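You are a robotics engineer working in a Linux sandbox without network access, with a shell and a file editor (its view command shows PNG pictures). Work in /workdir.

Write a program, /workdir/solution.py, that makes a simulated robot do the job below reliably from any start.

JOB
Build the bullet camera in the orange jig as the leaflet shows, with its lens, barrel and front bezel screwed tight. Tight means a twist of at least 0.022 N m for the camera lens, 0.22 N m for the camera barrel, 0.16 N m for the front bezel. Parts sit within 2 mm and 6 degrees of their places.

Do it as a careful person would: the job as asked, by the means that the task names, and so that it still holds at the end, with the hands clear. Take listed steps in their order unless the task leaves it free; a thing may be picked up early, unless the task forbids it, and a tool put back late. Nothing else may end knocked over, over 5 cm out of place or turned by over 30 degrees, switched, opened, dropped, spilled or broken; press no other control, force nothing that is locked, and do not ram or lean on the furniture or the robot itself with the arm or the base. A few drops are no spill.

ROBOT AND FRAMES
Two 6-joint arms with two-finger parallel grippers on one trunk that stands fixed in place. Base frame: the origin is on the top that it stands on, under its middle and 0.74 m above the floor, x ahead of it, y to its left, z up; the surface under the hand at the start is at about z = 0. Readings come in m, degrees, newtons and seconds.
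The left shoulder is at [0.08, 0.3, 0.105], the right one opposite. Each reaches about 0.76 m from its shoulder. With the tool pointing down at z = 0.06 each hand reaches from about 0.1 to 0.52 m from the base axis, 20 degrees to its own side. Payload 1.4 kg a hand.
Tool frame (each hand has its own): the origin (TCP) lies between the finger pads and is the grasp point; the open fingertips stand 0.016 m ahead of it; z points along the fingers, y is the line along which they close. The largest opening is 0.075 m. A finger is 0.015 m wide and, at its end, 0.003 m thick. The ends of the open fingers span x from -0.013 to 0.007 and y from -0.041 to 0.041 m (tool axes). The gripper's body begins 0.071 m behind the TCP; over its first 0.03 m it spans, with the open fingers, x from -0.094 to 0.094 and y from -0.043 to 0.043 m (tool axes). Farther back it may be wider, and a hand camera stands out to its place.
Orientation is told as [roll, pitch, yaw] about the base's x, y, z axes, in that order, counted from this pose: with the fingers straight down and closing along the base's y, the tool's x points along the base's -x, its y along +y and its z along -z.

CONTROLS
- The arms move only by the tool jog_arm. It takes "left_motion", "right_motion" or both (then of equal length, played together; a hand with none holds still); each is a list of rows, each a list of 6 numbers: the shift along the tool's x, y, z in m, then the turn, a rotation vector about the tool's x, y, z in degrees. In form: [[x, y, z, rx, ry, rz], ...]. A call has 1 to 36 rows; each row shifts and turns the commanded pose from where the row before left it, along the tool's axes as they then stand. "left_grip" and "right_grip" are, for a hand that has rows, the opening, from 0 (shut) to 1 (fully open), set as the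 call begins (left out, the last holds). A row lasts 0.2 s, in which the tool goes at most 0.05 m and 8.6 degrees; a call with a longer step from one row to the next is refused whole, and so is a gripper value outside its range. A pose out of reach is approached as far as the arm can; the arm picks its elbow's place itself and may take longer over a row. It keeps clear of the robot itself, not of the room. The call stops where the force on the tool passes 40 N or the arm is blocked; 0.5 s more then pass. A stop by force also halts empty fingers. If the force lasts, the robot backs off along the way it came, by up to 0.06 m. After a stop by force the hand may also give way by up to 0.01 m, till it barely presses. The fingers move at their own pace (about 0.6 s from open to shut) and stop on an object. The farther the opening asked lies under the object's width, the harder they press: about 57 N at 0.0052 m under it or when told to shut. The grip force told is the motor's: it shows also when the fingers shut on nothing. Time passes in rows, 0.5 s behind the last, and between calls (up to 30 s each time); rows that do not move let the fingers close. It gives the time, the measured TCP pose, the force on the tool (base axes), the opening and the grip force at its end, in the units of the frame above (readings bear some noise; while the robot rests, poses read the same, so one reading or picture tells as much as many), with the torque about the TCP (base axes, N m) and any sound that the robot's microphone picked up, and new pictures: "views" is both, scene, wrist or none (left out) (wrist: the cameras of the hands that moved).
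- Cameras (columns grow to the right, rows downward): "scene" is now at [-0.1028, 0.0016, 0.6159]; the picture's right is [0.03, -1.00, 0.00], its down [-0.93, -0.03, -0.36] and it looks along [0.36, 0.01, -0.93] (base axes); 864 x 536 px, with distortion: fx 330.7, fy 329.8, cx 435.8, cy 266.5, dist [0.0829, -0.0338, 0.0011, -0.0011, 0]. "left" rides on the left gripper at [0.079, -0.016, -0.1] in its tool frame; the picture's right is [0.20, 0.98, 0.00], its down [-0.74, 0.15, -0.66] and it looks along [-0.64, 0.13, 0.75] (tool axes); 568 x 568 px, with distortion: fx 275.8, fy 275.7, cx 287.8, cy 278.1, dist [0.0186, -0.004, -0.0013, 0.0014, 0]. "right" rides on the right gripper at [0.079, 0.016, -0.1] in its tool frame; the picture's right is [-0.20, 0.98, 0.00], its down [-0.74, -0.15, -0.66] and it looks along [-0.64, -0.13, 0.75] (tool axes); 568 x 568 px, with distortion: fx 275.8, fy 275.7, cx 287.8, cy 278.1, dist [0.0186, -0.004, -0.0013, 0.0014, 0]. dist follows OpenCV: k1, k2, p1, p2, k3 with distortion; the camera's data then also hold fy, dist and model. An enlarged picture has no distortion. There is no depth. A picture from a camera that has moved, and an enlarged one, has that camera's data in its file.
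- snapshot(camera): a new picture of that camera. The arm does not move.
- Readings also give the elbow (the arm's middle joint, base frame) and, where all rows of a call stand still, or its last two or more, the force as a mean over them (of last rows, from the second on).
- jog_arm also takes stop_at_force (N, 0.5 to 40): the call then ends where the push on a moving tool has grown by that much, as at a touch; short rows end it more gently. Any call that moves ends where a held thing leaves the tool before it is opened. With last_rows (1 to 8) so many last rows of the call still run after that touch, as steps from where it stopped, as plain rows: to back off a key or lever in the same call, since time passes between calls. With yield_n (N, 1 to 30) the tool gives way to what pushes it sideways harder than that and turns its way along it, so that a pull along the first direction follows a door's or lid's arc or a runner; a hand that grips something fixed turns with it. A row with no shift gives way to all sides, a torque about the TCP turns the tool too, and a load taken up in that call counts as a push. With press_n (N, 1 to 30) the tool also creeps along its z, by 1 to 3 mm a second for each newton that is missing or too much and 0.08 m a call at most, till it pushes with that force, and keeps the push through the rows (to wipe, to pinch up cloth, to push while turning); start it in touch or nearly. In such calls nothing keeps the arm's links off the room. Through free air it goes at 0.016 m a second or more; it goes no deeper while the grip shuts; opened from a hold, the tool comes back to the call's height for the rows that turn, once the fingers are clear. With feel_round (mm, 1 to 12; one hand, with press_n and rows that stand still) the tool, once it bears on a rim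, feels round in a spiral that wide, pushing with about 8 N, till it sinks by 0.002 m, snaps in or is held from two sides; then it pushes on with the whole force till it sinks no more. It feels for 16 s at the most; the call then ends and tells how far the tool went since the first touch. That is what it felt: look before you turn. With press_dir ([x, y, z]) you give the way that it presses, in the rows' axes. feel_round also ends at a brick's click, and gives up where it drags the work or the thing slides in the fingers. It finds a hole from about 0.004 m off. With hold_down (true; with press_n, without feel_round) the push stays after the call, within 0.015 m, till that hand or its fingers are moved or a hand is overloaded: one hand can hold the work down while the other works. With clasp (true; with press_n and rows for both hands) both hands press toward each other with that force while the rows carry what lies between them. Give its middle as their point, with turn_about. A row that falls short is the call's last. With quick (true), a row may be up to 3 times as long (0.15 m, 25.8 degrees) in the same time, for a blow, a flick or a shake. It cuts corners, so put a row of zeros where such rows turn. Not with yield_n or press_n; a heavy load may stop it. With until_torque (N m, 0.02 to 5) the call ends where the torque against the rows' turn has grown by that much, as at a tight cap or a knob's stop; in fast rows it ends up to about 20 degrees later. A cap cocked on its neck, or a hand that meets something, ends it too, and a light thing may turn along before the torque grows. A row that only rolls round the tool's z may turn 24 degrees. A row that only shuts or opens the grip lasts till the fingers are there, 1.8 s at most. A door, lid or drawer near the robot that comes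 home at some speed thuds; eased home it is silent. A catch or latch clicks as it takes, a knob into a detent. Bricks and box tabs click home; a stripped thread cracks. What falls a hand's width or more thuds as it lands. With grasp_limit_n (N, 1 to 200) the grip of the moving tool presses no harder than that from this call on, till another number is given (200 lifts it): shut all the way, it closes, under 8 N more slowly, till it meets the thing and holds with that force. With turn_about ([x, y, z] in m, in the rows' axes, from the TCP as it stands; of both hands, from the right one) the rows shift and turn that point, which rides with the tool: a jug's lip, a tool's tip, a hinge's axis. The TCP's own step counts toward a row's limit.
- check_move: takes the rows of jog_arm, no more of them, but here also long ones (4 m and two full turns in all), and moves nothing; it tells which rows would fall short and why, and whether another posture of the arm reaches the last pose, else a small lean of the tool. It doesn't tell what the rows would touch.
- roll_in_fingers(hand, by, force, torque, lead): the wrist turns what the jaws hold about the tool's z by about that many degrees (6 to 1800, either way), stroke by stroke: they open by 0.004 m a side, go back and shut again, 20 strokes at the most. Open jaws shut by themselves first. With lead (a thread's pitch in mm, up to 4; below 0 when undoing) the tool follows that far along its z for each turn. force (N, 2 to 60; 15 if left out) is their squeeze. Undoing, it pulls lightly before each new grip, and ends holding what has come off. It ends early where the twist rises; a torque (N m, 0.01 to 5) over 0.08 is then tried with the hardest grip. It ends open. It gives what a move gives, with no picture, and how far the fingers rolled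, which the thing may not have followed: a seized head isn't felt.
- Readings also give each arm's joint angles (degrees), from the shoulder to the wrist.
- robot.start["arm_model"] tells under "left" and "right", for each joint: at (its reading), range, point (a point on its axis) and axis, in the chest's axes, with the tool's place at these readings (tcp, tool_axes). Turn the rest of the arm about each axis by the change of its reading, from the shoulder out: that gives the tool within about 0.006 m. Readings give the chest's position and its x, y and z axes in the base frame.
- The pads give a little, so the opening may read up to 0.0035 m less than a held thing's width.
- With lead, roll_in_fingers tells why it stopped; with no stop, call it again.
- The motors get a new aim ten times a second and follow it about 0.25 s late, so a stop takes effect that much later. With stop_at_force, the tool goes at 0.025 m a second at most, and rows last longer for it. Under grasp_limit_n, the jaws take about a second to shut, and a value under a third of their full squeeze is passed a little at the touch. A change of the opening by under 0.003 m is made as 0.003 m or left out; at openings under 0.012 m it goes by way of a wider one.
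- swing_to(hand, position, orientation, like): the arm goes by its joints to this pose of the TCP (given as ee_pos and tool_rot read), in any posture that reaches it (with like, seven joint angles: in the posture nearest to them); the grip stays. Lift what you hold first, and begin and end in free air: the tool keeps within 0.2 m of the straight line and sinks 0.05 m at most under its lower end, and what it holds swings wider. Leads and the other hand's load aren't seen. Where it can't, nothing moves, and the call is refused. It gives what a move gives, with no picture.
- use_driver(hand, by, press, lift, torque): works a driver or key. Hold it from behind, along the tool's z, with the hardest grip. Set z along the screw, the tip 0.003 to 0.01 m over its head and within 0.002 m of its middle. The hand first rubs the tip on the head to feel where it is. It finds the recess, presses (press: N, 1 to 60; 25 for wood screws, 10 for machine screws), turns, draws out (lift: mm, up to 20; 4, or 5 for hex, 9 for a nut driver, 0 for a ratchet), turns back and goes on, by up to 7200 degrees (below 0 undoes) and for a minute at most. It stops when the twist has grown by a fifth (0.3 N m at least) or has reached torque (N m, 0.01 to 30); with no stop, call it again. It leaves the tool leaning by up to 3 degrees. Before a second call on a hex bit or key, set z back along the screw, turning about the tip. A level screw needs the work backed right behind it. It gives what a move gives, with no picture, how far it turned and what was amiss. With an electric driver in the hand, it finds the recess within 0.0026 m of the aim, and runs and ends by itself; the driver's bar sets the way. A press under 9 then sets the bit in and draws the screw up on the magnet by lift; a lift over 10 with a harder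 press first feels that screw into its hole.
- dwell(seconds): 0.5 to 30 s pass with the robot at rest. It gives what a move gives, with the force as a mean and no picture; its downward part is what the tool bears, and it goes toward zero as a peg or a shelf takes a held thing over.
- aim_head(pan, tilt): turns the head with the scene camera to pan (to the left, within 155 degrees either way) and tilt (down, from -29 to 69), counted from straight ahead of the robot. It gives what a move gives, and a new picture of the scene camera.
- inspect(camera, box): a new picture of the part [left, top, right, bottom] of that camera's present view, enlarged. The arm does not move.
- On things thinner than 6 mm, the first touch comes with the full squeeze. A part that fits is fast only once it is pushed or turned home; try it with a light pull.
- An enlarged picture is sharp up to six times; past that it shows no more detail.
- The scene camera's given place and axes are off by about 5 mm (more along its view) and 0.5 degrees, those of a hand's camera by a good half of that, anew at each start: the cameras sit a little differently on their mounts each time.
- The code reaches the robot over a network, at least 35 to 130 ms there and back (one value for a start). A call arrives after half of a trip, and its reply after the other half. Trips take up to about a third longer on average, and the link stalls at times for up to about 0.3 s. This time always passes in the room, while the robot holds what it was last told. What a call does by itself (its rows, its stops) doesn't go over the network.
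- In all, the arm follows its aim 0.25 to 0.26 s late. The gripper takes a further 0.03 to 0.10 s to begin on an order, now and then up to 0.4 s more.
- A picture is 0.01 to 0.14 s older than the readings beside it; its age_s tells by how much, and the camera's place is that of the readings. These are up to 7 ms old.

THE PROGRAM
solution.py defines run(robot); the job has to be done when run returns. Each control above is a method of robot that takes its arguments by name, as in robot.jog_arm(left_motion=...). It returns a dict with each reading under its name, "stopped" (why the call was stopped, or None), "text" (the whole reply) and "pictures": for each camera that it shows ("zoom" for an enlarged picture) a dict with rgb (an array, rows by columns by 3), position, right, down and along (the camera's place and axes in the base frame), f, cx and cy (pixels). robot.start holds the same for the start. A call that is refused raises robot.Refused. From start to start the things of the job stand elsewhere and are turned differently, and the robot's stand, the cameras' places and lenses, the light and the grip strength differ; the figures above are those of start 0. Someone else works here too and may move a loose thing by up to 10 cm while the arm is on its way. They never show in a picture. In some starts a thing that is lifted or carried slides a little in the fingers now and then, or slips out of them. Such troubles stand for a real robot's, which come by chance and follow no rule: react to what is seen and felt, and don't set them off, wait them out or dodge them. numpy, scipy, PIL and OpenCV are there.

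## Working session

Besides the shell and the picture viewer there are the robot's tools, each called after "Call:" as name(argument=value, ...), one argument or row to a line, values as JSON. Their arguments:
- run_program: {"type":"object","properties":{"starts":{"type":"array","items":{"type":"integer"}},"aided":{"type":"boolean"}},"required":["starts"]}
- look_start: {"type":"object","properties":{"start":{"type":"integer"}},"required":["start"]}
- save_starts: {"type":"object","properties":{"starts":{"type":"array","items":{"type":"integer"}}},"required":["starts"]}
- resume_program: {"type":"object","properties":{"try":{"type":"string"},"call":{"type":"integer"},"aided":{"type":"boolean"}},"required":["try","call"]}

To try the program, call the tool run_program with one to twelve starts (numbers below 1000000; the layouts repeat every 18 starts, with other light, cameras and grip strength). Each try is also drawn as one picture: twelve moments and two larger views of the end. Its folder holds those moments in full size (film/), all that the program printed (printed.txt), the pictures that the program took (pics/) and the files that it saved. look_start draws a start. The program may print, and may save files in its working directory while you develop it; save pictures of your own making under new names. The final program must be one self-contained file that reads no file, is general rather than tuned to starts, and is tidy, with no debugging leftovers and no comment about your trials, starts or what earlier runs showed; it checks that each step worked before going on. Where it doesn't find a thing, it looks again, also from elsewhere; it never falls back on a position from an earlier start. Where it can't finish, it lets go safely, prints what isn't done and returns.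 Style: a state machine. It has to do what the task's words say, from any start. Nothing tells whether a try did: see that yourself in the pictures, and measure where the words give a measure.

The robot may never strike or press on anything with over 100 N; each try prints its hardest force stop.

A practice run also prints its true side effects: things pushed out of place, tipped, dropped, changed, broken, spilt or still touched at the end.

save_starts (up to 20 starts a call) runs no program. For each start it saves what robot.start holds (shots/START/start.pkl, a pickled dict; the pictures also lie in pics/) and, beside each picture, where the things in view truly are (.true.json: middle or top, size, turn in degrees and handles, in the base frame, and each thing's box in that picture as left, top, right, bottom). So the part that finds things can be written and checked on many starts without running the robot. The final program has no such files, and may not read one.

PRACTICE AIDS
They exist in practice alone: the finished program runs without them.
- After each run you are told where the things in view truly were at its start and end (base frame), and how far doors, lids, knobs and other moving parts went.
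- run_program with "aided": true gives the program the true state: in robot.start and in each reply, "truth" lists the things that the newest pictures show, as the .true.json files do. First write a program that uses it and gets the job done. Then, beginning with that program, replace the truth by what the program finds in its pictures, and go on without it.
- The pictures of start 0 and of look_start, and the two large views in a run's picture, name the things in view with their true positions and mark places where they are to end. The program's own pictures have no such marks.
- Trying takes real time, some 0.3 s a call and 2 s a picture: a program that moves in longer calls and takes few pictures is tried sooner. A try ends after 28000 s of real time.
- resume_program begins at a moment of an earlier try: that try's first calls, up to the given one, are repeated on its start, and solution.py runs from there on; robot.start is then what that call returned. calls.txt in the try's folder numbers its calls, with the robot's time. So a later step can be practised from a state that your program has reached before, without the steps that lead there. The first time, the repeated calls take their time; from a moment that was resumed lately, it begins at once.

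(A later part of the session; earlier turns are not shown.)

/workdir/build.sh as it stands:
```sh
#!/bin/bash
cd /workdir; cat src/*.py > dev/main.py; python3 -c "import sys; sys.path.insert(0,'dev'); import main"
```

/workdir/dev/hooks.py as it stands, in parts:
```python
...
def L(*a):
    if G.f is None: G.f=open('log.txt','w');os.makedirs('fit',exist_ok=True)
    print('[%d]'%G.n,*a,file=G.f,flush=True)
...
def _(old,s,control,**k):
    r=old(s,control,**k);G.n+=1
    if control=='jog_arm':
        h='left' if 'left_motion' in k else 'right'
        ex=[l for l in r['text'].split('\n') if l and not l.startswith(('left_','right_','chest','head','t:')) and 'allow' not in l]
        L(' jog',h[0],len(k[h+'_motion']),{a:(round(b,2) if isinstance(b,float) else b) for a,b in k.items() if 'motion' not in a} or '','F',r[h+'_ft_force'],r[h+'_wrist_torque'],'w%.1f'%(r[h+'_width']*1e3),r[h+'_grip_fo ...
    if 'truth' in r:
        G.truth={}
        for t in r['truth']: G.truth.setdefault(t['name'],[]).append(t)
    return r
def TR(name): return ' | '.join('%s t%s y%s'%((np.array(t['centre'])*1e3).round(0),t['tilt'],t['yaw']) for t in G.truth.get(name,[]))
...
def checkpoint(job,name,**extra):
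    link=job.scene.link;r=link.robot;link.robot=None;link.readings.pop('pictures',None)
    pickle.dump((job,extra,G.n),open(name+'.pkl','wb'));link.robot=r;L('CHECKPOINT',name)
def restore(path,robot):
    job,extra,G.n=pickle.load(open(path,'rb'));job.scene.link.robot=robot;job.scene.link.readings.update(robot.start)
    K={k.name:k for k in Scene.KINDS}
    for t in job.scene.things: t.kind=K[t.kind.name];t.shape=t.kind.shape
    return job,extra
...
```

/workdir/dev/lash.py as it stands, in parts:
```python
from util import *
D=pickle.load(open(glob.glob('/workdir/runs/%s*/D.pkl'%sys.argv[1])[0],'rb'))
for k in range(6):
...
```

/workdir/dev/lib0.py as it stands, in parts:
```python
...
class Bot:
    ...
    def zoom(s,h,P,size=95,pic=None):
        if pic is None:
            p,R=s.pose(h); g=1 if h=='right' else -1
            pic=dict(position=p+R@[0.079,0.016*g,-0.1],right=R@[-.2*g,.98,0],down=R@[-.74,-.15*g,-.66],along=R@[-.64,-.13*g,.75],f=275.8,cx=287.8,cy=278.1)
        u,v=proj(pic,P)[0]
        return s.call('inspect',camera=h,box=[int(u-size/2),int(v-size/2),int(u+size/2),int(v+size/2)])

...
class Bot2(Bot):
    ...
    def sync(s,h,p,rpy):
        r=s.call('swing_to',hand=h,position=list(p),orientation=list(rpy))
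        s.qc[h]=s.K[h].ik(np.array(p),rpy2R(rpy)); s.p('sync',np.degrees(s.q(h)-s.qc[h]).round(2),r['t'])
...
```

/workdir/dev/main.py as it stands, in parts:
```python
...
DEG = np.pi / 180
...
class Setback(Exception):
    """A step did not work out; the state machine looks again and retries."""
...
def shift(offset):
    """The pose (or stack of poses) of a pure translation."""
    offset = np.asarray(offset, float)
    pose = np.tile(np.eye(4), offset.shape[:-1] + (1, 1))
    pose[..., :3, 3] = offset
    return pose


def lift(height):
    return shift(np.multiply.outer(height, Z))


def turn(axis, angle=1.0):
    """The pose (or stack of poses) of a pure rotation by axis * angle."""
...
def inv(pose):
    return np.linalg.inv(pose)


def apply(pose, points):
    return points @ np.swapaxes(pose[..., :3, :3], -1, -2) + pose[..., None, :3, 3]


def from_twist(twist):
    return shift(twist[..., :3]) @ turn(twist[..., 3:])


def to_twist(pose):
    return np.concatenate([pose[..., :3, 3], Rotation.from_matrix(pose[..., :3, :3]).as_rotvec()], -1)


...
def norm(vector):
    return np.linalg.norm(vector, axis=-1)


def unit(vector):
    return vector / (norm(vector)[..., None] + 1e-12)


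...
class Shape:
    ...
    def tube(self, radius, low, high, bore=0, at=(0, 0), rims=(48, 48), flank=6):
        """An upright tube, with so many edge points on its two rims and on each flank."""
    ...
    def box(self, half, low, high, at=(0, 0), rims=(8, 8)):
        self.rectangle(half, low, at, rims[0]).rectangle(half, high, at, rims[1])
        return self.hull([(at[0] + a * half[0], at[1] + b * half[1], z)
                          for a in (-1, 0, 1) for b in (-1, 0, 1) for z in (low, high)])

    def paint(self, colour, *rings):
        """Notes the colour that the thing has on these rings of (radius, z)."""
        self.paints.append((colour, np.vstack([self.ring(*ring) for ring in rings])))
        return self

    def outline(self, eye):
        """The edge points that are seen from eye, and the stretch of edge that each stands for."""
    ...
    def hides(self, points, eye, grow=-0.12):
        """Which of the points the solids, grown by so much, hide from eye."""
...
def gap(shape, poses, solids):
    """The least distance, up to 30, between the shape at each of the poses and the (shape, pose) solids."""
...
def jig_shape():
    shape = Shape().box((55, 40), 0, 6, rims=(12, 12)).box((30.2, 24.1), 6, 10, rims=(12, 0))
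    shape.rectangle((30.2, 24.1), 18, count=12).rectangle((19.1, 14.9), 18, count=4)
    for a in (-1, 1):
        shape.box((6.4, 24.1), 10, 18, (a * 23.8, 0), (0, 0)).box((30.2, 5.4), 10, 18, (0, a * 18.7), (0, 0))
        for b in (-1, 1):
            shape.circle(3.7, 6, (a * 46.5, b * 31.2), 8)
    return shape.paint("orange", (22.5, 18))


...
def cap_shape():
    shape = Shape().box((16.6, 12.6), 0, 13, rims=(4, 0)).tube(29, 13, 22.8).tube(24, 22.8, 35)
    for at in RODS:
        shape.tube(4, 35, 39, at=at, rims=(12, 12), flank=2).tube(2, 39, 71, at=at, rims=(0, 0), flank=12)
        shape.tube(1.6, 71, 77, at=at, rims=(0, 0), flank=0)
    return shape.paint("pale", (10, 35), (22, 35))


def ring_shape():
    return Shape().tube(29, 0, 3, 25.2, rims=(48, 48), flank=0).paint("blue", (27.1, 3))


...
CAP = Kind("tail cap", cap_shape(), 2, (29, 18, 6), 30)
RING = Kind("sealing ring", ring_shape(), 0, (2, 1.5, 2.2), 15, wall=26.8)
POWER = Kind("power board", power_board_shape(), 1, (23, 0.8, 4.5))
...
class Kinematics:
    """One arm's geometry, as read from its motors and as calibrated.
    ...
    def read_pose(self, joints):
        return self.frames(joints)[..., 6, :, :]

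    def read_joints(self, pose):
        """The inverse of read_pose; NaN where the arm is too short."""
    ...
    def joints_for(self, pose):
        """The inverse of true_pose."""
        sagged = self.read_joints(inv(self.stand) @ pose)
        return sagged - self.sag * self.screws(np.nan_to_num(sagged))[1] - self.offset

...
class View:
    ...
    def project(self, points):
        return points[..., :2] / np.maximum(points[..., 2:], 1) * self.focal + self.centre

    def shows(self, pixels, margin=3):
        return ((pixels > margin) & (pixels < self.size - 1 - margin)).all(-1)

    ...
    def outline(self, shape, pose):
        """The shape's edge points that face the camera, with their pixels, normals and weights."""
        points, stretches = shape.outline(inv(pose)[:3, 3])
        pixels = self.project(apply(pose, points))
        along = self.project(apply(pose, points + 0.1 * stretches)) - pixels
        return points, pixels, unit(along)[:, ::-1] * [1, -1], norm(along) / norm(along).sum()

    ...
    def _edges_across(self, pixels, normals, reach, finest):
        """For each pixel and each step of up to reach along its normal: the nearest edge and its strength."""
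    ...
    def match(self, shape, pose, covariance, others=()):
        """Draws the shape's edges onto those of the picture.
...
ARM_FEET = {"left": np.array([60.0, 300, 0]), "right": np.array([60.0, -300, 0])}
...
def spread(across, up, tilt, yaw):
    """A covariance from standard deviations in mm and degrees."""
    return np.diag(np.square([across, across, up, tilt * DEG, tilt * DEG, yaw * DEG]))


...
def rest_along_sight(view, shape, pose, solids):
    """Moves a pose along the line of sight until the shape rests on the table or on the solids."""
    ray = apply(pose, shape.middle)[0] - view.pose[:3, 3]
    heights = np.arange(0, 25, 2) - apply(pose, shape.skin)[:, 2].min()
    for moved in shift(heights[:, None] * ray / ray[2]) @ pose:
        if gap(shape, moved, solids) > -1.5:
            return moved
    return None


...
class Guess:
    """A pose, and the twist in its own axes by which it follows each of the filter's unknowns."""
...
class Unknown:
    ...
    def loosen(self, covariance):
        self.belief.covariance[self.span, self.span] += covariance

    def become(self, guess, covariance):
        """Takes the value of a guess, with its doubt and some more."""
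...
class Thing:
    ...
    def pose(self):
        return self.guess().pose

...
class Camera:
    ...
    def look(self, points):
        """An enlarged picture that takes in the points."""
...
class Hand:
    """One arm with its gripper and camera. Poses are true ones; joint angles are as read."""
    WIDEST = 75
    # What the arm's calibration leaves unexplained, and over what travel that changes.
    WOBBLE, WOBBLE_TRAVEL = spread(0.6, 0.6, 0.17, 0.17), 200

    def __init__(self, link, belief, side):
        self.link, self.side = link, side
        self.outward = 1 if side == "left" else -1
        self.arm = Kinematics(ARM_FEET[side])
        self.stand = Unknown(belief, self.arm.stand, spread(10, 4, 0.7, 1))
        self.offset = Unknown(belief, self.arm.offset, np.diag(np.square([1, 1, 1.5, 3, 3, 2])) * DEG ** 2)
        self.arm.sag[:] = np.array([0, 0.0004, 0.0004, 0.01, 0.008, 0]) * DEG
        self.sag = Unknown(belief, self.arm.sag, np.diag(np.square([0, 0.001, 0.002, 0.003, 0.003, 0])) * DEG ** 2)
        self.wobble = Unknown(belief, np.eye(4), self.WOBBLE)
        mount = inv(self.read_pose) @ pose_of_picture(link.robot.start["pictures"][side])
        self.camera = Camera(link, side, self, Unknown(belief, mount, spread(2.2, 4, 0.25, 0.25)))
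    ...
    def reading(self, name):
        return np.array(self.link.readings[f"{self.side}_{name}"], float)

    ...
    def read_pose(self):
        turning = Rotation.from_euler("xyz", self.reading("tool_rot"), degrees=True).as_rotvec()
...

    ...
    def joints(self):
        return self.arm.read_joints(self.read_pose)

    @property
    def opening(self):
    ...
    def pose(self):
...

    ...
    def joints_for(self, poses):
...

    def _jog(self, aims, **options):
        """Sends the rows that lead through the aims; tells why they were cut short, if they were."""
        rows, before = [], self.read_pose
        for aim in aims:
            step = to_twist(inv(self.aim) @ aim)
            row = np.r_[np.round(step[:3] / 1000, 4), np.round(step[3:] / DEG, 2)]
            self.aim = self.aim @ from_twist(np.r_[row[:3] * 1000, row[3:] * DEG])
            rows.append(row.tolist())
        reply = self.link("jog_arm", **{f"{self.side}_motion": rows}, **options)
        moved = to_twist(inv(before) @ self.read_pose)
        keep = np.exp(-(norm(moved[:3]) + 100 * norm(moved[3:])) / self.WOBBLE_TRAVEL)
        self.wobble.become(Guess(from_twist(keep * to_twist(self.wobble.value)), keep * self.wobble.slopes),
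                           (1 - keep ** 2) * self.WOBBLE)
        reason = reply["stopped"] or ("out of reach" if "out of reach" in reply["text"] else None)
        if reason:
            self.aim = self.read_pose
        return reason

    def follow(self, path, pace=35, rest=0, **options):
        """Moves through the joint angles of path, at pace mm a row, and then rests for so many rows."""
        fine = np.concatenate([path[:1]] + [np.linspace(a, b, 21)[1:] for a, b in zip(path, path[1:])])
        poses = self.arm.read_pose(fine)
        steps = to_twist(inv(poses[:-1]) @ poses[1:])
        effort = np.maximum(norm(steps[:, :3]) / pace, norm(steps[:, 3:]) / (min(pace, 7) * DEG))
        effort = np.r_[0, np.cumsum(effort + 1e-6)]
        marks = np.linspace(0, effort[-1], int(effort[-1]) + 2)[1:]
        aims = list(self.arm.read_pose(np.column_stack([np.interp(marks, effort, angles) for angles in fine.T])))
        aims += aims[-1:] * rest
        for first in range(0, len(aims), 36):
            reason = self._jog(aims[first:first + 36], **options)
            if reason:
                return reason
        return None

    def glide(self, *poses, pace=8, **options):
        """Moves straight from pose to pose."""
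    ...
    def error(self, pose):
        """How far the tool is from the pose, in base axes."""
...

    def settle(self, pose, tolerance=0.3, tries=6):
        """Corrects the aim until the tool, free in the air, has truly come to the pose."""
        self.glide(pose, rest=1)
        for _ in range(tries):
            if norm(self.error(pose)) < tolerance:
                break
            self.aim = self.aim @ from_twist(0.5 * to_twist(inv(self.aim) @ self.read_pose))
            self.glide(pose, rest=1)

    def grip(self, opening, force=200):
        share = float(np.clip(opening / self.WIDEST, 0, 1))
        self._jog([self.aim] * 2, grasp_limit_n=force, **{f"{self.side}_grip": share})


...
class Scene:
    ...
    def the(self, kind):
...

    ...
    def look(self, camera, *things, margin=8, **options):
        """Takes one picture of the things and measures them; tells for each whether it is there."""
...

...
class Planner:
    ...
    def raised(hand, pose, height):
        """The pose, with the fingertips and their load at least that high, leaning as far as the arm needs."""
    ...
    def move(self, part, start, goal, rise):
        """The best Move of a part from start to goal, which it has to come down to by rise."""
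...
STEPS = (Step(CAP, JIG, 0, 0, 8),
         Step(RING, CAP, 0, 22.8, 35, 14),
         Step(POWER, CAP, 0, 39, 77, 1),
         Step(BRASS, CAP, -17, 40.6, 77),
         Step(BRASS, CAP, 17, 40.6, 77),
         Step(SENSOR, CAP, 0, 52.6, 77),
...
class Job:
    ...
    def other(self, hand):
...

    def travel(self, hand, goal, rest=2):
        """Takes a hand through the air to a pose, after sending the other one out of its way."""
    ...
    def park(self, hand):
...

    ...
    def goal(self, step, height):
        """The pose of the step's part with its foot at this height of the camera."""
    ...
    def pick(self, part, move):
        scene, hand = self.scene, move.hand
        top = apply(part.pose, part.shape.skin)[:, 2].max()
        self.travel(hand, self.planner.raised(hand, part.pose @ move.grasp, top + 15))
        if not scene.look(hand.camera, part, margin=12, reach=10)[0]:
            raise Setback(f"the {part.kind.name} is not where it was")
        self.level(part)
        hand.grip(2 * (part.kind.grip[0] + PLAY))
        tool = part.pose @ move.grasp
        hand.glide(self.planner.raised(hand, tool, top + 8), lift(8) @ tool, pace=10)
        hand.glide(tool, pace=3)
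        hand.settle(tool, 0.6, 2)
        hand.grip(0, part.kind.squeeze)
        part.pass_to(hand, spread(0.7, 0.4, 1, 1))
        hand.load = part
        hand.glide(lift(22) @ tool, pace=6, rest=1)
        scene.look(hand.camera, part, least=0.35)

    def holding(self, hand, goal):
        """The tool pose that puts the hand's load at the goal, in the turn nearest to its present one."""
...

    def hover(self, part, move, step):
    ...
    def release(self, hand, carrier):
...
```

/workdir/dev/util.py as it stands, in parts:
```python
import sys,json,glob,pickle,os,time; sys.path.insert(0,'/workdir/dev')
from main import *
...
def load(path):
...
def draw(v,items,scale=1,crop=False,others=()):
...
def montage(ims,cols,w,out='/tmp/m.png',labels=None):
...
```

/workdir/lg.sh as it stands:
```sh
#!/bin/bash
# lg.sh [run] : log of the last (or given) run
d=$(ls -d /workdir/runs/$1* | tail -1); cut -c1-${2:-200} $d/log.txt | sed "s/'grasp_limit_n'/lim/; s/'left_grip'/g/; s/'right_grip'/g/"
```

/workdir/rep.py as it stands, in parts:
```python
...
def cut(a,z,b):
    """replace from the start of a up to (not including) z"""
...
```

```bash
cd /workdir && grep -n jog runs/017_start10/calls.txt | sed -n '95,99p' | cut -c1-300; ls runs/017_start10; python3 - <<'E'
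import sys;sys.path.insert(0,'dev')
from util import *
D=pickle.load(open('runs/017_start10/D.pkl','rb'));K=Kinematics(ARM_FEET['right'])
for d in D[14:70]:
    A=K.read_pose(d['aim']);R=d['pose'];print(d['k'],d['n'],(d['read']/DEG).round(1)[1:4],d['ja'][1:5],'err',R[:3,3]-A[:3,3],(to_twist(inv(A)@R)[3:]/DEG),d['F'])
E
```

```text
194:194 225.3 s jog_arm
196:196 226.5 s jog_arm
198:198 227.7 s jog_arm
200:200 228.8 s jog_arm
202:202 230.0 s jog_arm
D.pkl
calls.txt
film
film.png
fit
log.txt
pics
printed.txt
solution.py
0 2 [44.  43.3 82. ] [44.   0.  43.3 82. ] err [ 0.77 -0.45  1.33] [ 0.11 -0.19 -0.08] [ 0.2 -0.7  1.8]
0 4 [43.9 43.6 82.1] [43.9  0.  43.6 82. ] err [-0.   -1.5   0.93] [-0.07  0.03  0.09] [5.5 8.  3.5]
0 0 [43.8 44.  81.8] [43.7  0.  44.2 81.7] err [-0.96 -1.31 -0.25] [-0.09  0.11 -0.12] [1.  4.2 0.8]
1 5 [44.1 44.2 81.7] [44.   0.  44.3 81.7] err [-1.48 -1.03  1.61] [ 0.06 -0.15 -0.22] [-1.8 -4.3 -1.3]
1 4 [44.2 43.8 81.9] [44.2  0.  43.9 81.8] err [-0.96 -0.72  1.1 ] [ 0.11 -0.04 -0.23] [-2.  -4.1 -2.2]
1 3 [44.5 43.3 82.2] [44.4  0.  43.4 82.1] err [-1.14 -0.2   0.69] [ 0.06  0.07 -0.24] [-2.1 -4.7 -1.9]
1 2 [44.7 42.7 82.5] [44.6  0.  42.9 82.4] err [-0.42 -0.18  0.47] [-0.06  0.11  0.07] [ 4.1 10.1  3.1]
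1 1 [44.  43.7 81.9] [44.   0.  43.7 81.8] err [-1.1  -0.06  0.57] [ 0.07 -0.09  0.  ] [-3.3 -8.5 -2.9]
1 0 [43.8 43.8 81.9] [43.9  0.  43.7 81.9] err [-0.98 -0.64  0.56] [ 0.12  0.02 -0.01] [1.1 4.1 0.8]
1 -1 [43.9 43.7 82. ] [43.9  0.  43.6 82.1] err [-0.96 -1.01 -0.15] [ 0.07  0.23 -0.03] [ 0.2  0.6 -0.9]
1 -2 [44.  42.7 82.5] [44.   0.  42.9 82.4] err [-0.23 -0.39  1.84] [ 0.12  0.04 -0.  ] [-0.3 -0.1  0.2]
1 -4 [43.9 42.6 82.6] [44.   0.  42.6 82.7] err [ 0.52 -0.93  1.22] [0.03 0.17 0.1 ] [-2.1 -3.7 -1.2]
1 -3 [44.1 42.4 82.8] [44.   0.  42.6 82.6] err [ 0.29 -0.86  2.03] [ 0.06  0.14 -0.  ] [-1.3 -0.6 -0.3]
1 -2 [44.1 42.7 82.5] [44.1  0.  42.7 82.5] err [-0.13 -0.09  1.44] [ 0.12  0.04 -0.  ] [-4.2 -9.4 -4.6]
1 -1 [44.2 42.5 82.6] [44.1  0.  42.6 82.4] err [-0.16  0.08  2.55] [ 0.16 -0.08 -0.09] [-1.  -1.7  0.1]
1 0 [44.  43.4 82. ] [44.1  0.  43.3 82.1] err [-0.28 -0.05  0.86] [ 0.11 -0.09 -0.09] [1.3 2.3 0.9]
1 1 [44.1 43.6 81.8] [44.   0.  43.9 81.7] err [-0.61 -0.17  0.17] [ 0.17  0.01 -0.01] [2.3 4.6 1.4]
1 2 [44.  43.8 81.7] [44.1  0.  43.7 81.8] err [ 0.47 -0.59  1.29] [ 0.22 -0.2   0.01] [-1.7 -3.3 -1.6]
1 4 [44.6 43.1 82.1] [44.8  0.  42.8 82.2] err [-0.37  0.67  1.4 ] [ 0.32 -0.12 -0.12] [0.3 0.5 1.9]
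1 0 [43.9 43.9 81.8] [43.9  0.  43.9 81.8] err [-0.59 -0.56 -0.24] [ 0.01  0.01 -0.11] [2.6 6.9 2.3]
2 5 [43.8 44.9 81.5] [43.9  0.  44.6 81.7] err [-0.45 -0.44 -0.27] [ 0.14 -0.07 -0.14] [2.  5.4 2.1]
2 4 [43.9 44.4 81.8] [43.9  0.  44.3 81.9] err [-0.17 -0.48  0.36] [ 0.18 -0.02 -0.04] [-0.1 -1.4 -0.7]
2 3 [44.  43.8 82.1] [44.   0.  43.6 82.2] err [-0.17 -0.4   1.77] [ 0.22 -0.08 -0.02] [-2.5 -3.4 -1.7]
2 2 [44.  43.7 82.1] [44.   0.  43.6 82.2] err [-0.49 -0.74  1.27] [ 0.15  0.05 -0.03] [ 0.5  0.3 -0.4]
2 1 [44.6 42.2 82.9] [44.6  0.  42.2 82.9] err [0.11 0.24 2.77] [ 0.19 -0.01 -0.01] [0.  1.9 0.6]
2 0 [44.6 42.1 82.9] [44.6  0.  42.2 82.9] err [ 0.1  -0.19  1.99] [ 0.02  0.12 -0.02] [-0.5  0.6 -0.2]
2 -1 [44.8 41.7 83.1] [44.7  0.  41.7 83.1] err [-0.3  -0.1   1.89] [ 0.04  0.24 -0.13] [-3.3 -8.6 -4.1]
2 -2 [44.4 42.3 82.4] [44.3  0.  42.4 82.4] err [0.18 0.17 1.39] [-0.01 -0.1   0.03] [3.7 9.8 4.1]
2 -4 [44.3 42.2 82.4] [44.2  0.  42.4 82.3] err [-0.43  0.03  1.52] [ 0.33  0.14 -0.19] [3.3 8.1 2.6]
2 -3 [43.8 43.4 81.7] [43.8  0.  43.3 81.8] err [-0.72 -0.25  0.81] [ 0.39 -0.   -0.18] [ 5.2 10.7  3.5]
2 -2 [43.8 43.4 81.9] [43.9  0.  43.4 81.9] err [-0.82 -0.64  1.19] [ 0.36  0.07 -0.2 ] [0.7 1.9 2.5]
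2 -1 [43.8 43.5 81.9] [43.8  0.  43.7 81.8] err [-0.71 -0.51  1.1 ] [ 0.32  0.02 -0.2 ] [-2.  -6.3 -2.6]
2 0 [43.3 44.9 81.3] [43.4  0.  44.8 81.3] err [-0.91 -1.59  0.3 ] [ 0.31  0.01 -0.11] [3.8 8.8 3.9]
2 1 [43.3 45.  81.2] [43.3  0.  44.9 81.3] err [-0.89 -1.46  0.38] [ 0.38 -0.02 -0.11] [ 1.  -0.1 -0.2]
2 2 [43.5 44.5 81.4] [43.5  0.  44.5 81.3] err [-0.09 -0.25  1.28] [ 0.44 -0.26 -0.09] [-1.3 -4.8 -0.5]
2 4 [43.9 44.1 81.9] [43.9  0.  44.2 81.8] err [ 0.22 -0.49  1.27] [ 0.18 -0.12 -0.02] [0.1 0.9 1.1]
2 0 [43.8 43.8 82. ] [43.9  0.  43.7 82. ] err [-0.6  -1.4   0.31] [ 0.02  0.12 -0.02] [-0.3 -0.7 -1. ]
3 5 [44.  43.4 83.6] [44.   0.  43.5 83.5] err [ 0.11 -0.75  1.06] [ 0.08 -0.03  0.02] [2.6 4.1 1.4]
3 4 [44.1 43.1 83.6] [44.   0.  43.3 83.5] err [-0.47 -1.08  1.46] [ 0.04  0.13 -0.09] [-1.7 -3.7 -2.5]
3 3 [43.6 44.1 82.6] [43.6  0.  44.1 82.6] err [-0.75 -1.01  1.36] [ 0.21 -0.09 -0.04] [-3.2 -8.3 -3.1]
3 2 [44.2 42.8 83.1] [44.  0. 43. 83.] err [-0.33 -0.73  2.25] [ 0.18  0.08 -0.05] [1.4 0.3 0.6]
3 1 [43.8 43.9 82.1] [43.8  0.  43.9 82.1] err [-0.21 -1.46  0.43] [ 0.05  0.05 -0.03] [1.4 4.2 1.3]
3 0 [44.3 42.9 82.3] [44.3  0.  43.  82.3] err [ 0.21 -0.39  0.6 ] [ 0.12  0.12 -0.02] [1.1 3.8 1.5]
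3 -1 [43.7 44.2 81.3] [43.6  0.  44.3 81.2] err [-0.47 -1.01 -0.02] [ 0.28  0.08 -0.1 ] [2.9 5.6 2.1]
3 -2 [43.8 43.7 81.4] [43.9  0.  43.6 81.4] err [-0.15 -1.04  1.15] [ 0.25  0.05 -0.08] [-1.5 -4.  -1.2]
3 -4 [44.2 43.1 81. ] [44.2  0.  43.  81.1] err [-0.11 -0.19  0.75] [ 0.09 -0.   -0.03] [-2.7 -8.  -3. ]
3 -3 [43.9 43.9 80.7] [43.9  0.  44.  80.6] err [ 0.47 -0.16 -0.5 ] [ 0.22 -0.07 -0.04] [-4.2 -8.4 -2.7]
3 -2 [43.8 44.2 80.8] [43.7  0.  44.3 80.7] err [-0.15 -0.24 -0.53] [ 0.25 -0.05 -0.06] [-0.6  0.7  0.7]
3 -1 [43.3 45.1 80.6] [43.3  0.  45.  80.7] err [-0.17 -1.11 -0.5 ] [ 0.18 -0.22 -0.06] [-4.2 -9.  -3.6]
3 0 [43.4 44.5 81.3] [43.5  0.  44.3 81.3] err [-0.99 -0.39  0.83] [ 0.39 -0.2  -0.18] [-3.  -3.9 -0.7]
3 1 [43.6 44.1 81.8] [43.6  0.  44.2 81.8] err [-0.71 -0.26  0.87] [ 0.34 -0.16 -0.1 ] [-1.4 -3.1 -1.5]
3 2 [43.8 43.8 82.3] [43.9  0.  43.7 82.4] err [-0.83  0.27  1.1 ] [ 0.36 -0.15 -0.22] [-2.1 -3.5 -1.4]
3 4 [43.6 44.2 82.7] [43.7  0.  44.1 82.8] err [-0.87 -0.38  0.43] [ 0.14 -0.17 -0.05] [0.9 1.2 1.3]
3 0 [43.4 44.7 81.5] [43.4  0.  44.7 81.5] err [-1.98 -1.58 -0.49] [ 0.01  0.11 -0.12] [1.7 4.9 1.5]
4 5 [43.6 43.9 81.8] [43.7  0.  43.9 81.8] err [-1.74 -0.49  1.45] [ 0.2  -0.1   0.11] [-1.3 -3.3 -1.1]
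4 4 [43.7 43.7 81.9] [43.7  0.  43.9 81.8] err [-0.95 -0.89  1.72] [0.37 0.03 0.11] [ 0.7 -0.5 -0.4]
```

```bash
cd /workdir && cat > solution.py <<'E'
import sys; sys.path.insert(0,'/workdir/dev')
from hooks import *
def run(robot):
    j,_=restore('/workdir/runs/014_start10/s0.pkl',robot);s=j.scene
    h=s.hands[0];T=shift([300,170,100])@turn(Z,-30*DEG)@turn(Y,np.pi);j.park(s.hands[1]);j.travel(h,T)
    r=s.link('swing_to',hand='left',position=[.3,.17,.1],orientation=[0,0,-30]);h.aim=T.copy()
    def rep(n):
        A=h.aim;R=h.read_pose;L('##',n,to_twist(inv(A)@R)/U,(h.joints-h.arm.read_joints(A))/DEG,A[:3,:3].T@h.reading('ft_force'))
    rep('swing')
    for i in range(2): s.link('dwell',seconds=2);rep('dwell')
    for i in range(6): h._jog([h.aim]);rep('z1')
    for i in range(4): h._jog([h.aim]*10);rep('z10')
    for i in range(2): s.link('dwell',seconds=2);rep('dwell')
    for d in X*.3,-X*.3,Y*.3,Z*2:
        for i in range(6): h._jog([h.aim@shift(d)]);rep(d)
    for i in range(4): h._jog([h.aim@shift(Z*2)],stop_at_force=10);rep('saf')
E
```

```text
(no output)
```

Call:
resume_program(
  try="014_start10",
  call=89,
)

```text
start 10: the program ran to its end; ended at 220 s after 45 calls; force stops 0; side effects: none; picture: runs/018_start10/film.png
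truly, at the start (base frame, m): tail cap middle [0.389, -0.106, 0.039], turned -26.0 degrees; sealing ring middle [0.296, 0.307, 0.018], turned -96.0 degrees; power board middle [0.204, 0.228, 0.021], turned -96.0 degrees; sensor board middle [0.375, 0.039, 0.007], turned -68.0 degrees; diode ring middle [0.287, 0.219, 0.019], turned -96.0 degrees; lens hood middle [0.207, 0.08, 0.009], turned 81.0 degrees; brass spacer middle [0.111, -0.101, 0.006], turned 99.0 degrees; nylon spacer middle [0.214, 0.018, 0.007], turned -37.0 degrees; brass spacer middle [0.14, 0.084, 0.006], turned -100.0 degrees; nylon spacer middle [0.457, -0.108, 0.007], turned 22.0 degrees; camera lens middle [0.241, -0.179, 0.024], turned 87.0 degrees; camera barrel middle [0.407, -0.207, 0.033], turned 78.0 degrees; front bezel middle [0.413, 0.163, 0.007], turned -17.0 degrees; ribbed parts board middle [0.25, 0.268, 0.008], turned -96.0 degrees; leaflet middle [0.581, 0.139, 0.133], turned -88.0 degrees; peg board middle [0.268, -0.13, 0.008], turned -93.0 degrees
truly, at the end (base frame, m): tail cap middle [0.278, 0.08, 0.049], turned 90.0 degrees; sealing ring middle [0.296, 0.307, 0.018], turned -96.0 degrees; power board middle [0.204, 0.228, 0.021], turned -96.0 degrees; sensor board middle [0.375, 0.039, 0.007], turned -68.0 degrees; diode ring middle [0.287, 0.219, 0.019], turned -96.0 degrees; lens hood middle [0.207, 0.08, 0.009], turned 81.0 degrees; brass spacer middle [0.111, -0.101, 0.006], turned 99.0 degrees; nylon spacer middle [0.214, 0.018, 0.007], turned -37.0 degrees; brass spacer middle [0.14, 0.084, 0.006], turned -100.0 degrees; nylon spacer middle [0.457, -0.108, 0.007], turned 22.0 degrees; camera lens middle [0.241, -0.179, 0.024], turned 87.0 degrees; camera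 barrel middle [0.407, -0.207, 0.033], turned 78.0 degrees; front bezel middle [0.413, 0.163, 0.007], turned -17.0 degrees; ribbed parts board middle [0.25, 0.268, 0.008], turned -96.0 degrees; leaflet middle [0.581, 0.139, 0.133], turned -88.0 degrees; peg board middle [0.268, -0.13, 0.008], turned -93.0 degrees
```

```bash
cd /workdir && ./lg.sh | grep '##' | cut -d'#' -f3 | sed 's/  */ /g'
```

```text
 swing [-0.27 -0.07 -0.3 0.1 -0.1 -0.2 ] [ 0.07 -0.04 -0.04 -0.02 0.1 -0.13] [4.9 0.29 1.7 ]
 dwell [-0.51 -0.28 -0.3 0.2 -0.2 -0.2 ] [ 0.08 -0.08 -0.01 -0.11 0.2 -0.12] [ 2.9 -0.17 0.5 ]
 dwell [-0.65 -0.32 -0.3 0.2 -0.2 -0.2 ] [ 0.07 -0.05 -0.05 -0.1 0.2 -0.13] [ 2.13 -0.31 0.5 ]
 z1 [-0.65 -0.32 -0.4 0.2 -0.2 -0.2 ] [ 0.07 -0.05 -0.07 -0.08 0.2 -0.13] [ 1.81 -0.47 1.2 ]
 z1 [-0.65 -0.32 -0.4 0.2 -0.2 -0.2 ] [ 0.07 -0.05 -0.07 -0.08 0.2 -0.13] [ 2.05 -0.26 0.4 ]
 z1 [-0.65 -0.32 -0.4 0.2 -0.2 -0.2 ] [ 0.07 -0.05 -0.07 -0.08 0.2 -0.13] [1.94 0.15 0.9 ]
 z1 [-0.65 -0.32 -0.4 0.2 -0.2 -0.2 ] [ 0.07 -0.05 -0.07 -0.08 0.2 -0.13] [ 2.01 -0.12 0.3 ]
 z1 [-0.73 -0.27 -0.4 0.2 -0.2 -0.2 ] [ 0.08 -0.03 -0.09 -0.08 0.2 -0.12] [ 1.29 -0.17 -0. ]
 z1 [-0.73 -0.27 -0.4 0.2 -0.2 -0.2 ] [ 0.08 -0.03 -0.09 -0.08 0.2 -0.12] [ 1.81 -0.47 1.2 ]
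 z10 [-0.73 -0.27 -0.4 0.2 -0.2 -0.2 ] [ 0.08 -0.03 -0.09 -0.08 0.2 -0.12] [ 2.59 -0.11 0.5 ]
 z10 [-0.73 -0.27 -0.4 0.2 -0.2 -0.1 ] [ 0.07 -0.03 -0.09 -0.08 0.2 -0.03] [ 1. -0.46 0.4 ]
 z10 [-0.73 -0.27 -0.4 0.2 -0.2 -0.1 ] [ 0.07 -0.03 -0.09 -0.08 0.2 -0.03] [ 0.67 -0.04 0.1 ]
 z10 [-0.73 -0.27 -0.4 0.2 -0.2 -0.1 ] [ 0.07 -0.03 -0.09 -0.08 0.2 -0.03] [ 1.19 -0.34 -0. ]
 dwell [-0.73 -0.27 -0.3 0.1 -0.2 -0.1 ] [ 0.02 -0.03 -0.07 -0.1 0.1 -0.08] [ 2.2 0.81 -0.3 ]
 dwell [-0.73 -0.27 -0.3 0.1 -0.2 -0.1 ] [ 0.02 -0.03 -0.07 -0.1 0.1 -0.08] [ 1.77 -0.33 0.3 ]
 [0.3 0. 0. ] [-1.03 -0.27 -0.3 0.1 -0.2 -0.1 ] [ 0.02 0.03 -0.14 -0.09 0.1 -0.08] [1.16 0.6 0.4 ]
 [0.3 0. 0. ] [-0.46 0.04 0.2 0.1 -0.1 -0.1 ] [ 0.07 0.01 0.01 -0.12 0.1 -0.03] [-2.41 0.23 -0.3 ]
 [0.3 0. 0. ] [-0.68 -0.01 0.2 0.1 -0.1 -0.2 ] [ 0.08 0.06 -0.04 -0.12 0.1 -0.12] [-1.13 -0.16 -1.3 ]
 [0.3 0. 0. ] [-0. -0.92 0.7 0.2 0. 0. ] [-0.06 0.02 0.14 -0.15 0.2 -0.06] [-3.47 1.19 -0.3 ]
 [0.3 0. 0. ] [-0.3 -0.92 0.7 0.2 0. 0. ] [-0.06 0.08 0.07 -0.14 0.2 -0.06] [-2.9 0.17 0.2 ]
 [0.3 0. 0. ] [-0.6 -0.92 0.7 0.2 0. 0. ] [-0.06 0.14 -0.01 -0.13 0.2 -0.06] [-1.94 -0.15 0.3 ]
 [-0.3 -0. -0. ] [-0.3 -0.92 0.7 0.2 0. 0. ] [-0.06 0.08 0.07 -0.14 0.2 -0.06] [-2.47 0.73 -0.5 ]
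 [-0.3 -0. -0. ] [ 0.14 -0.89 0.7 0.1 0. 0. ] [-0.11 -0.02 0.18 -0.16 0.1 -0.11] [-2.43 -0.21 -1.1 ]
 [-0.3 -0. -0. ] [ 0.44 -0.89 0.7 0.1 0. 0. ] [-0.11 -0.08 0.26 -0.17 0.1 -0.11] [-2.53 -0.39 -0.8 ]
 [-0.3 -0. -0. ] [ 0.03 -0.71 0. 0.1 -0.1 0. ] [-0.07 -0.1 0.1 -0.1 0.1 -0.07] [1.58 0.94 0.4 ]
 [-0.3 -0. -0. ] [ 0.28 -0.8 0. 0.1 -0.1 0. ] [-0.09 -0.15 0.17 -0.11 0.1 -0.09] [1.11 0.52 0.9 ]
 [-0.3 -0. -0. ] [ 0.06 -0.5 0.2 0.1 -0.1 -0.1 ] [-0.02 -0.1 0.15 -0.14 0.1 -0.12] [2.92 0.86 1.1 ]
 [0. 0.3 0. ] [-0.7 -0.71 0.1 0.1 -0.1 -0.1 ] [-0.06 0.06 -0.06 -0.09 0.1 -0.16] [1.5 0.4 0.9]
 [0. 0.3 0. ] [-0.75 -1.09 0. 0.1 -0.1 -0.1 ] [-0.13 0.07 -0.1 -0.07 0.1 -0.23] [2.09 0.41 0.3 ]
 [0. 0.3 0. ] [-0.83 -1.34 0. 0.1 -0.1 -0.1 ] [-0.18 0.08 -0.12 -0.07 0.1 -0.28] [ 2.07 -0.62 1. ]
 [0. 0.3 0. ] [ 0.21 -0.63 0.6 0.1 -0. -0.1 ] [-0.05 -0.03 0.18 -0.14 0.1 -0.15] [-1.86 -0.43 -0.3 ]
 [0. 0.3 0. ] [ 0.21 -0.93 0.6 0.1 -0. -0.1 ] [-0.1 -0.04 0.18 -0.14 0.1 -0.2 ] [-2.26 -0.31 -0.9 ]
 [0. 0.3 0. ] [ 0.44 0.37 0.7 0.1 -0. -0.2 ] [ 0.15 -0.08 0.25 -0.17 0.1 -0.05] [-2.11 -0.86 -0.5 ]
 [0. 0. 2.] [ 0.74 0.08 -0.1 0.1 0.1 -0.1 ] [ 0.08 -0.07 0.07 0.1 0.1 -0.02] [-2.42 0.01 -0.3 ]
 [0. 0. 2.] [ 0.16 0.07 -0.5 0.1 -0.1 -0.1 ] [ 0.08 -0.14 0.03 0.01 0.1 -0.02] [ 0.35 -0.2 -1.2 ]
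 [0. 0. 2.] [ 0.42 -0.08 0.4 0.1 -0.1 -0.1 ] [ 0.06 -0.17 0.27 -0.2 0.1 -0.04] [-1.23 -0.33 -1.1 ]
 [0. 0. 2.] [ 0.76 -0.28 -0.1 0.1 0. 0. ] [ 0.01 -0.17 0.17 -0.01 0.1 0.01] [-1.25 0.03 -1. ]
 [0. 0. 2.] [ 0.09 -0.24 -0.3 0.1 -0.1 -0.1 ] [ 0.03 -0.12 0.06 -0.03 0.1 -0.07] [-0. 0. -1.2]
 [0. 0. 2.] [-0.29 0.1 -1. 0.1 -0.1 -0.1 ] [ 0.08 -0.06 -0.18 0.14 0.1 -0.02] [ 0.43 -0.25 -1.5 ]
 saf [-0.04 -0.27 -1.2 0.1 0. 0. ] [ 0. -0.03 -0.24 0.27 0.1 0. ] [-0.81 0. 0.2 ]
 saf [-0.02 -0.63 -1.5 0.1 -0.1 0. ] [-0.06 -0.14 -0.19 0.24 0.1 -0.06] [-1.26 -0.78 -1.5 ]
 saf [-0.09 -0.36 -1.4 0.1 -0.1 -0.1 ] [ 0. -0.12 -0.19 0.22 0.1 -0.1 ] [-1.62 0.59 -2.9 ]
 saf [ 0.09 -0.24 -1.2 0.1 -0.1 0. ] [ 0.01 -0.16 -0.11 0.17 0.1 0.01] [ 2.13 -0.31 -0.9 ]
```

```bash
cd /workdir && python3 - <<'E'
from rep import *
rep("""    WOBBLE, WOBBLE_TRAVEL = spread(0.6, 0.6, 0.17, 0.17), 200
""","""    WOBBLE, WOBBLE_TRAVEL = spread(0.6, 0.6, 0.17, 0.17), 200
    # The first joint bears no weight, so the arm stays behind its motor by up to this angle.
    BACKLASH = np.array([0.15, 0, 0, 0, 0, 0]) * DEG
    lag = 0 * BACKLASH
""")
rep("""        return self.arm.read_joints(self.read_pose)

""","""        return self.arm.read_joints(self.read_pose) + self.lag

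""")
rep("rows, before = [], self.read_pose\n","rows, before, joints = [], self.read_pose, self.joints\n")
cut("        moved = to_twist(inv(before) @ self.read_pose)\n","    def follow","""        reason = reply["stopped"] or ("out of reach" if "out of reach" in reply["text"] else None)
        if reason:
            self.aim, aims = self.read_pose, []
        motors = self.arm.read_joints(self.read_pose)
        for passed in [*(self.arm.read_joints(aim) for aim in aims[:-3]), motors]:
            joints = np.clip(joints, passed - self.BACKLASH, passed + self.BACKLASH)
        self.lag = joints - motors
        moved = to_twist(inv(before) @ self.read_pose)
        keep = np.exp(-(15 + norm(moved[:3]) + 100 * norm(moved[3:])) / self.WOBBLE_TRAVEL)
        self.wobble.become(Guess(from_twist(keep * to_twist(self.wobble.value)), keep * self.wobble.slopes),
                           (1 - keep ** 2) * self.WOBBLE)
        return reason

""")
rep("np.arange(0, 25, 2) - apply","np.arange(25) - apply")
rep("if gap(shape, moved, solids) > -1.5:","if gap(shape, moved, solids) > -1:")
E
./build.sh; cat > dev/refit.py <<'E'
"""refit.py KIND 'expr or function name' 'free literals' runs... : fits the numeric literals of a shape to the pictures of runs"""
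from util import *
import re,inspect
kind=getattr(main,sys.argv[1]);src=sys.argv[2];free=sys.argv[3].split()
if hasattr(main,src): code=inspect.getsource(getattr(main,src))+'\nS=%s()'%src
else: code=src if 'S=' in src else 'S='+src
def make(p):
    c=re.sub(r'(?<![\w.])\d+\.?\d*',lambda m:repr(float(p[free.index(m.group())])) if m.group() in free else m.group(),code);g=dict(vars(main));exec(c,g);return g['S']
def raw(S,eye):
    h=S.hides;S.hides=lambda P,e:np.zeros(len(P),bool);r=S.outline(eye);S.hides=h;return r
D=[]
for run in sys.argv[4:]:
  for d in sorted(glob.glob('/workdir/runs/%s*'%run)):
    if not os.path.exists(d+'/fits.pkl'): continue
    J=[(f,json.load(open(f))) for f in sorted(glob.glob(d+'/pics/*zoom.json'))];f=open(d+'/fits.pkl','rb');k=0
    while 1:
        try: n,name,fo,ce,pose,cam,hid=pickle.load(f)
        except EOFError: break
        if name!=kind.name or pose[2,3]>float(os.environ.get('FAR',400)): continue
        c=[(norm(np.array(j['position'])*1e3-cam[:3,3]),p) for p,j in J if abs(j['f']-fo)<.01 and abs(j['cx']-ce[0])<.01 and abs(j['cy']-ce[1])<.01]
        if len(c)==1: D.append([c[0][1][:-5]+'.png',pose,hid])
N=int(os.environ.get('N',24));D=[D[i] for i in np.unique(np.linspace(0,len(D)-1,N).astype(int))]
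for d in D:
    v=d[0]=load(d[0]);hid=d[2]
    def clear(P,o,v=v,H=apply(d[1],hid)): return v.shows(v.project(P))&(norm(v.project(P)[:,None]-v.project(H)).min(1)>2.*v.focal/P[:,2] if len(H) else True)
    v.clear=clear
p=np.array(free,float);p0=p.copy()
for it in range(7):
    S=make(p);SS=[make(p+.01*e) for e in np.eye(len(p))];A=np.eye(len(p))*1.;b=(p0-p)*1.;sc=[]
    for d in D:
        v=d[0];f=v.match(S,d[1],spread(1,1,1,1));T=d[1]=f.pose;sc.append(f.score);eye=inv(T)[:3,3]
        if f.score<.4: continue
        P,St=raw(S,eye);ok=~S.hides(P,eye)&v.clear(apply(T,P),0);P,St=P[ok],St[ok];uv=v.project(apply(T,P));n=unit(v.project(apply(T,P+.1*St))-uv)[:,::-1]*[1,-1]
        w=max(1.5,[.7,.6,.5,.4,.3,.25,.25][it]*v.focal/T[2,3]);R=int(3*w);e,st=[a[:,R] for a in v._edges_across(uv,n,R,w)]
        Jp=np.array([((v.project(apply(T@from_twist(1e-4*t),P))-uv)*n).sum(1)/1e-4 for t in np.eye(6)]).T
        Jd=np.array([((v.project(apply(T,raw(s,eye)[0][ok]))-uv)*n).sum(1)/.01 for s in SS]).T
        Jx=np.c_[Jp,Jd];W=st/(1+(e/w)**2)**2/w**2*4;H=Jx.T@(W[:,None]*Jx);g=Jx.T@(W*e);K=H[6:,:6]@inv(H[:6,:6]+inv(spread(1,1,1,1)))
        A+=H[6:,6:]-K@H[:6,6:];b+=g[6:]-K@g[:6]
    if it in(0,6): print(len(D),'score %.3f'%np.median(sc),np.sort(sc).round(2)[::max(1,len(sc)//10)])
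    if it<6: p+=np.linalg.solve(A,b)*1.3
print('  '.join('%s->%.2f(%.2f)'%t for t in zip(free,p,np.sqrt(np.diag(inv(A))))))
o=np.argsort(sc);o=[i for i in o if sc[i]>.4];montage([draw(D[i][0],[(S,D[i][1])],1,True) for i in np.array(o)[np.unique(np.linspace(0,len(o)-1,3).astype(int))]],3,600,'/tmp/r_%s.png'%sys.argv[1])
E
export OMP_NUM_THREADS=1 OPENBLAS_NUM_THREADS=1; ls runs/014_start10/pics | tail -4
python3 dev/refit.py RING ring_shape "3 25.2" 014 016; python3 dev/refit.py CAP cap_shape "16.6 12.6 13 22.8 24 39 71" 013 014;  python3 dev/refit.py JIG jig_shape "40 30.2 24.1 18 19.1 14.9 3.7 46.5 31.2" 014
```

```text
148_zoom.json
148_zoom.png
149_zoom.json
149_zoom.png
7 score 0.244 [0.02 0.04 0.12 0.24 0.25 0.53 0.6 ]
7 score 0.240 [0.02 0.04 0.11 0.24 0.26 0.53 0.92]
3->3.16(0.05)  25.2->25.54(0.02)
11 score 0.765 [0.63 0.72 0.73 0.74 0.76 0.77 0.77 0.77 0.78 0.8  0.84]
11 score 0.784 [0.66 0.75 0.76 0.77 0.78 0.78 0.78 0.79 0.8  0.81 0.86]
16.6->17.33(0.23)  12.6->12.61(0.19)  13->13.17(0.04)  22.8->22.55(0.03)  24->24.02(0.01)  39->39.01(0.03)  71->71.00(1.00)
11 score 0.791 [0.67 0.7  0.72 0.76 0.78 0.79 0.79 0.79 0.82 0.84 0.87]
11 score 0.806 [0.68 0.7  0.72 0.79 0.8  0.81 0.81 0.82 0.83 0.83 0.84]
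40->39.99(0.02)  30.2->30.31(0.02)  24.1->24.17(0.02)  18->18.10(0.04)  19.1->19.34(0.04)  14.9->14.88(0.04)  3.7->3.63(0.02)  46.5->46.78(0.03)  31.2->31.40(0.03)
```

```bash
cd /workdir && python3 - <<'E'
from rep import *
rep("tube(29, 0, 3, 25.2, rims=(48, 48), flank=0).paint(\"blue\", (27.1, 3))","tube(29, 0, 3.2, 25.5, rims=(48, 48), flank=0).paint(\"blue\", (27.2, 3.2))")
rep("(2, 1.5, 2.2), 15, wall=26.8","(2, 1.6, 2.2), 15, wall=27")
rep("box((16.6, 12.6), 0, 13, rims=(4, 0)).tube(29, 13, 22.8).tube(24, 22.8, 35)","box((17.3, 12.6), 0, 13.1, rims=(4, 0)).tube(29, 13.1, 22.6).tube(24, 22.6, 35)")
rep("30.2","30.3",0);rep("24.1","24.2",0);rep("(19.1, 14.9)","(19.3, 14.9)");rep("3.7, 6, (a * 46.5, b * 31.2)","3.6, 6, (a * 46.8, b * 31.4)")
cut("    def settle(self","    def grip(",'''    def settle(self, pose, tolerance=0.45, tries=5):
        """Corrects the aim until the tool, free in the air, has truly come to the pose."""
        for _ in range(tries):
            if norm(self.error(pose) * [1, 1, 0.5]) < tolerance:
                break
            wanted = self.joints_for(pose)
            wanted += np.clip(3 * (wanted - self.joints), -self.BACKLASH, self.BACKLASH)
            stopped = self.follow(np.array([self.arm.read_joints(self.aim), wanted]), 5, rest=1)
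            trail = to_twist(inv(self.aim) @ self.read_pose)
            if stopped or norm(trail[:3]) > 8:
                raise Setback(f"the {self.side} hand met something")
            self.aim = self.aim @ from_twist(0.5 * trail)

''')
rep("""        if not scene.look(hand.camera, part, margin=12, reach=10)[0]:""","""        part.unknown.loosen(spread(2, 2, 1, 2))
        if not scene.look(hand.camera, part, margin=12, reach=10)[0]:""")
rep("""        hand.glide(self.planner.raised(hand, tool, top + 8), lift(8) @ tool, pace=10)
        hand.glide(tool, pace=3)
        hand.settle(tool, 0.6, 2)
""","""        hand.settle(self.planner.raised(hand, tool, top + 5), 1)
        scene.look(hand.camera, part)
        tool = part.pose @ move.grasp
        hand.glide(lift(6) @ tool, tool, pace=5, rest=1)
        hand.settle(tool, 0.7, 2)
""")
E
./build.sh
cat > dev/ex.py <<'E'
from hooks import *
def rel(j,part): return P(inv(j.goal(STEPS[1],0))@part.pose)
def both(j,h,*things):
    for c in h.camera,j.other(h).camera: j.scene.look(c,*things,least=.35)
def down(j,h,st,zs,stop=3):
    for z in zs:
        T=j.holding(h,j.goal(st,z));h.glide(T,pace=1.5,rest=1);L('z',z,h.error(T))
        if h.error(T)[2]>stop: return False
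    return True
def fetch(j,i):
    st=STEPS[i];s=j.scene;part=[t for t in s.things if t.kind is st.kind][st.x>0]
    m=j.planner.move(part,part.pose,j.goal(st,st.seat+st.drop),max(st.entry,77)+4-st.seat-st.drop);h=m.hand
    j.pick(part,m);L('TRUTH',TR(st.kind.name));j.hover(part,m,st);L('TRUTH',TR(st.kind.name),TR('tail cap'))
    h.settle(j.holding(h,j.goal(st,st.entry+1.5)));s.look(h.camera,s.the(st.guide),part,least=.35);h.settle(j.holding(h,j.goal(st,st.entry+1.5)));checkpoint(j,'h%d'%i)
    return st,part,h
def leave(j,i,part,h):
    s=j.scene;j.release(h,None);h.glide(lift(25)@h.pose,j.planner.raised(h,h.pose,115),rest=2);both(j,h,s.the(CAP),part);L('TRUTH',TR(part.kind.name),'rel',rel(j,part));checkpoint(j,'s%d'%i)
def whole(j,i):
    st,part,h=fetch(j,i);e=st.seat+st.drop
    down(j,h,st,[z for z in(st.entry-2,st.entry-5,st.entry-9,e+3) if z>e+2]+[e]);leave(j,i,part,h)
E
cat > solution.py <<'E'
import sys; sys.path.insert(0,'/workdir/dev')
from ex import *
def run(robot):
    j,_=restore('/workdir/runs/014_start10/s0.pkl',robot);s=j.scene
    for i in 1,2,3: whole(j,i)
E
```

```text
(no output)
```

Call:
resume_program(
  try="014_start10",
  call=89,
  aided=true,
)

```text
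start 10: the program crashed; ended at 230 s after 20 calls; force stops 0; side effects: cam tail is still touched; cam seal is still touched; picture: runs/019_start10/film.png
truly, at the start (base frame, m): tail cap middle [0.389, -0.106, 0.039], turned -26.0 degrees; sealing ring middle [0.296, 0.307, 0.018], turned -96.0 degrees; power board middle [0.204, 0.228, 0.021], turned -96.0 degrees; sensor board middle [0.375, 0.039, 0.007], turned -68.0 degrees; diode ring middle [0.287, 0.219, 0.019], turned -96.0 degrees; lens hood middle [0.207, 0.08, 0.009], turned 81.0 degrees; brass spacer middle [0.111, -0.101, 0.006], turned 99.0 degrees; nylon spacer middle [0.214, 0.018, 0.007], turned -37.0 degrees; brass spacer middle [0.14, 0.084, 0.006], turned -100.0 degrees; nylon spacer middle [0.457, -0.108, 0.007], turned 22.0 degrees; camera lens middle [0.241, -0.179, 0.024], turned 87.0 degrees; camera barrel middle [0.407, -0.207, 0.033], turned 78.0 degrees; front bezel middle [0.413, 0.163, 0.007], turned -17.0 degrees; ribbed parts board middle [0.25, 0.268, 0.008], turned -96.0 degrees; leaflet middle [0.581, 0.139, 0.133], turned -88.0 degrees; peg board middle [0.268, -0.13, 0.008], turned -93.0 degrees
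truly, at the end (base frame, m): tail cap middle [0.258, 0.07, 0.054], turned 100.0 degrees; sealing ring middle [0.28, 0.102, 0.057], turned -15.0 degrees; power board middle [0.204, 0.228, 0.021], turned -96.0 degrees; sensor board middle [0.375, 0.039, 0.007], turned -68.0 degrees; diode ring middle [0.287, 0.219, 0.019], turned -96.0 degrees; lens hood middle [0.207, 0.08, 0.009], turned 81.0 degrees; brass spacer middle [0.111, -0.101, 0.006], turned 99.0 degrees; nylon spacer middle [0.214, 0.018, 0.007], turned -37.0 degrees; brass spacer middle [0.14, 0.084, 0.006], turned -100.0 degrees; nylon spacer middle [0.457, -0.108, 0.007], turned 22.0 degrees; camera lens middle [0.241, -0.179, 0.024], turned 87.0 degrees; camera barrel middle [0.407, -0.207, 0.033], turned 78.0 degrees; front bezel middle [0.413, 0.163, 0.007], turned -17.0 degrees; ribbed parts board middle [0.25, 0.268, 0.008], turned -96.0 degrees; peg board middle [0.268, -0.13, 0.008], turned -93.0 degrees; leaflet middle [0.581, 0.139, 0.133], turned -88.0 degrees
Traceback (most recent call last):
  File "solution.py", line 5, in run
    for i in 1,2,3: whole(j,i)
                    ~~~~~^^^^^
  File "/workdir/dev/ex.py", line 19, in whole
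    st,part,h=fetch(j,i);e=st.seat+st.drop
              ~~~~~^^^^^
  File "/workdir/dev/ex.py", line 14, in fetch
    h.settle(j.holding(h,j.goal(st,st.entry+1.5)));s.look(h.camera,s.the(st.guide),part,least=.35);h.settle(j.holding(h,j.goal(st,st.entry+1.5)));checkpoint(j,'h%d'%i)
    ~~~~~~~~^^^^^^^^^^^^^^^^^^^^^^^^^^^^^^^^^^^^^^
  File "/workdir/dev/hooks.py", line 12, in <lambda>
    old=getattr(cls,name);setattr(cls,name,lambda *a,**k:f(old,*a,**k))
                                                         ~^^^^^^^^^^^^
  File "/workdir/dev/hooks.py", line 60, in _
    n=G.n;r=old(s,pose,*a,**k);L(' settled',G.n-n,s.error(pose).round(2));return r
            ~~~^^^^^^^^^^^^^^^
  File "/workdir/dev/main.py", line 1048, in settle
    raise Setback(f"the {self.side} hand met something")
main.Setback: the left hand met something
```

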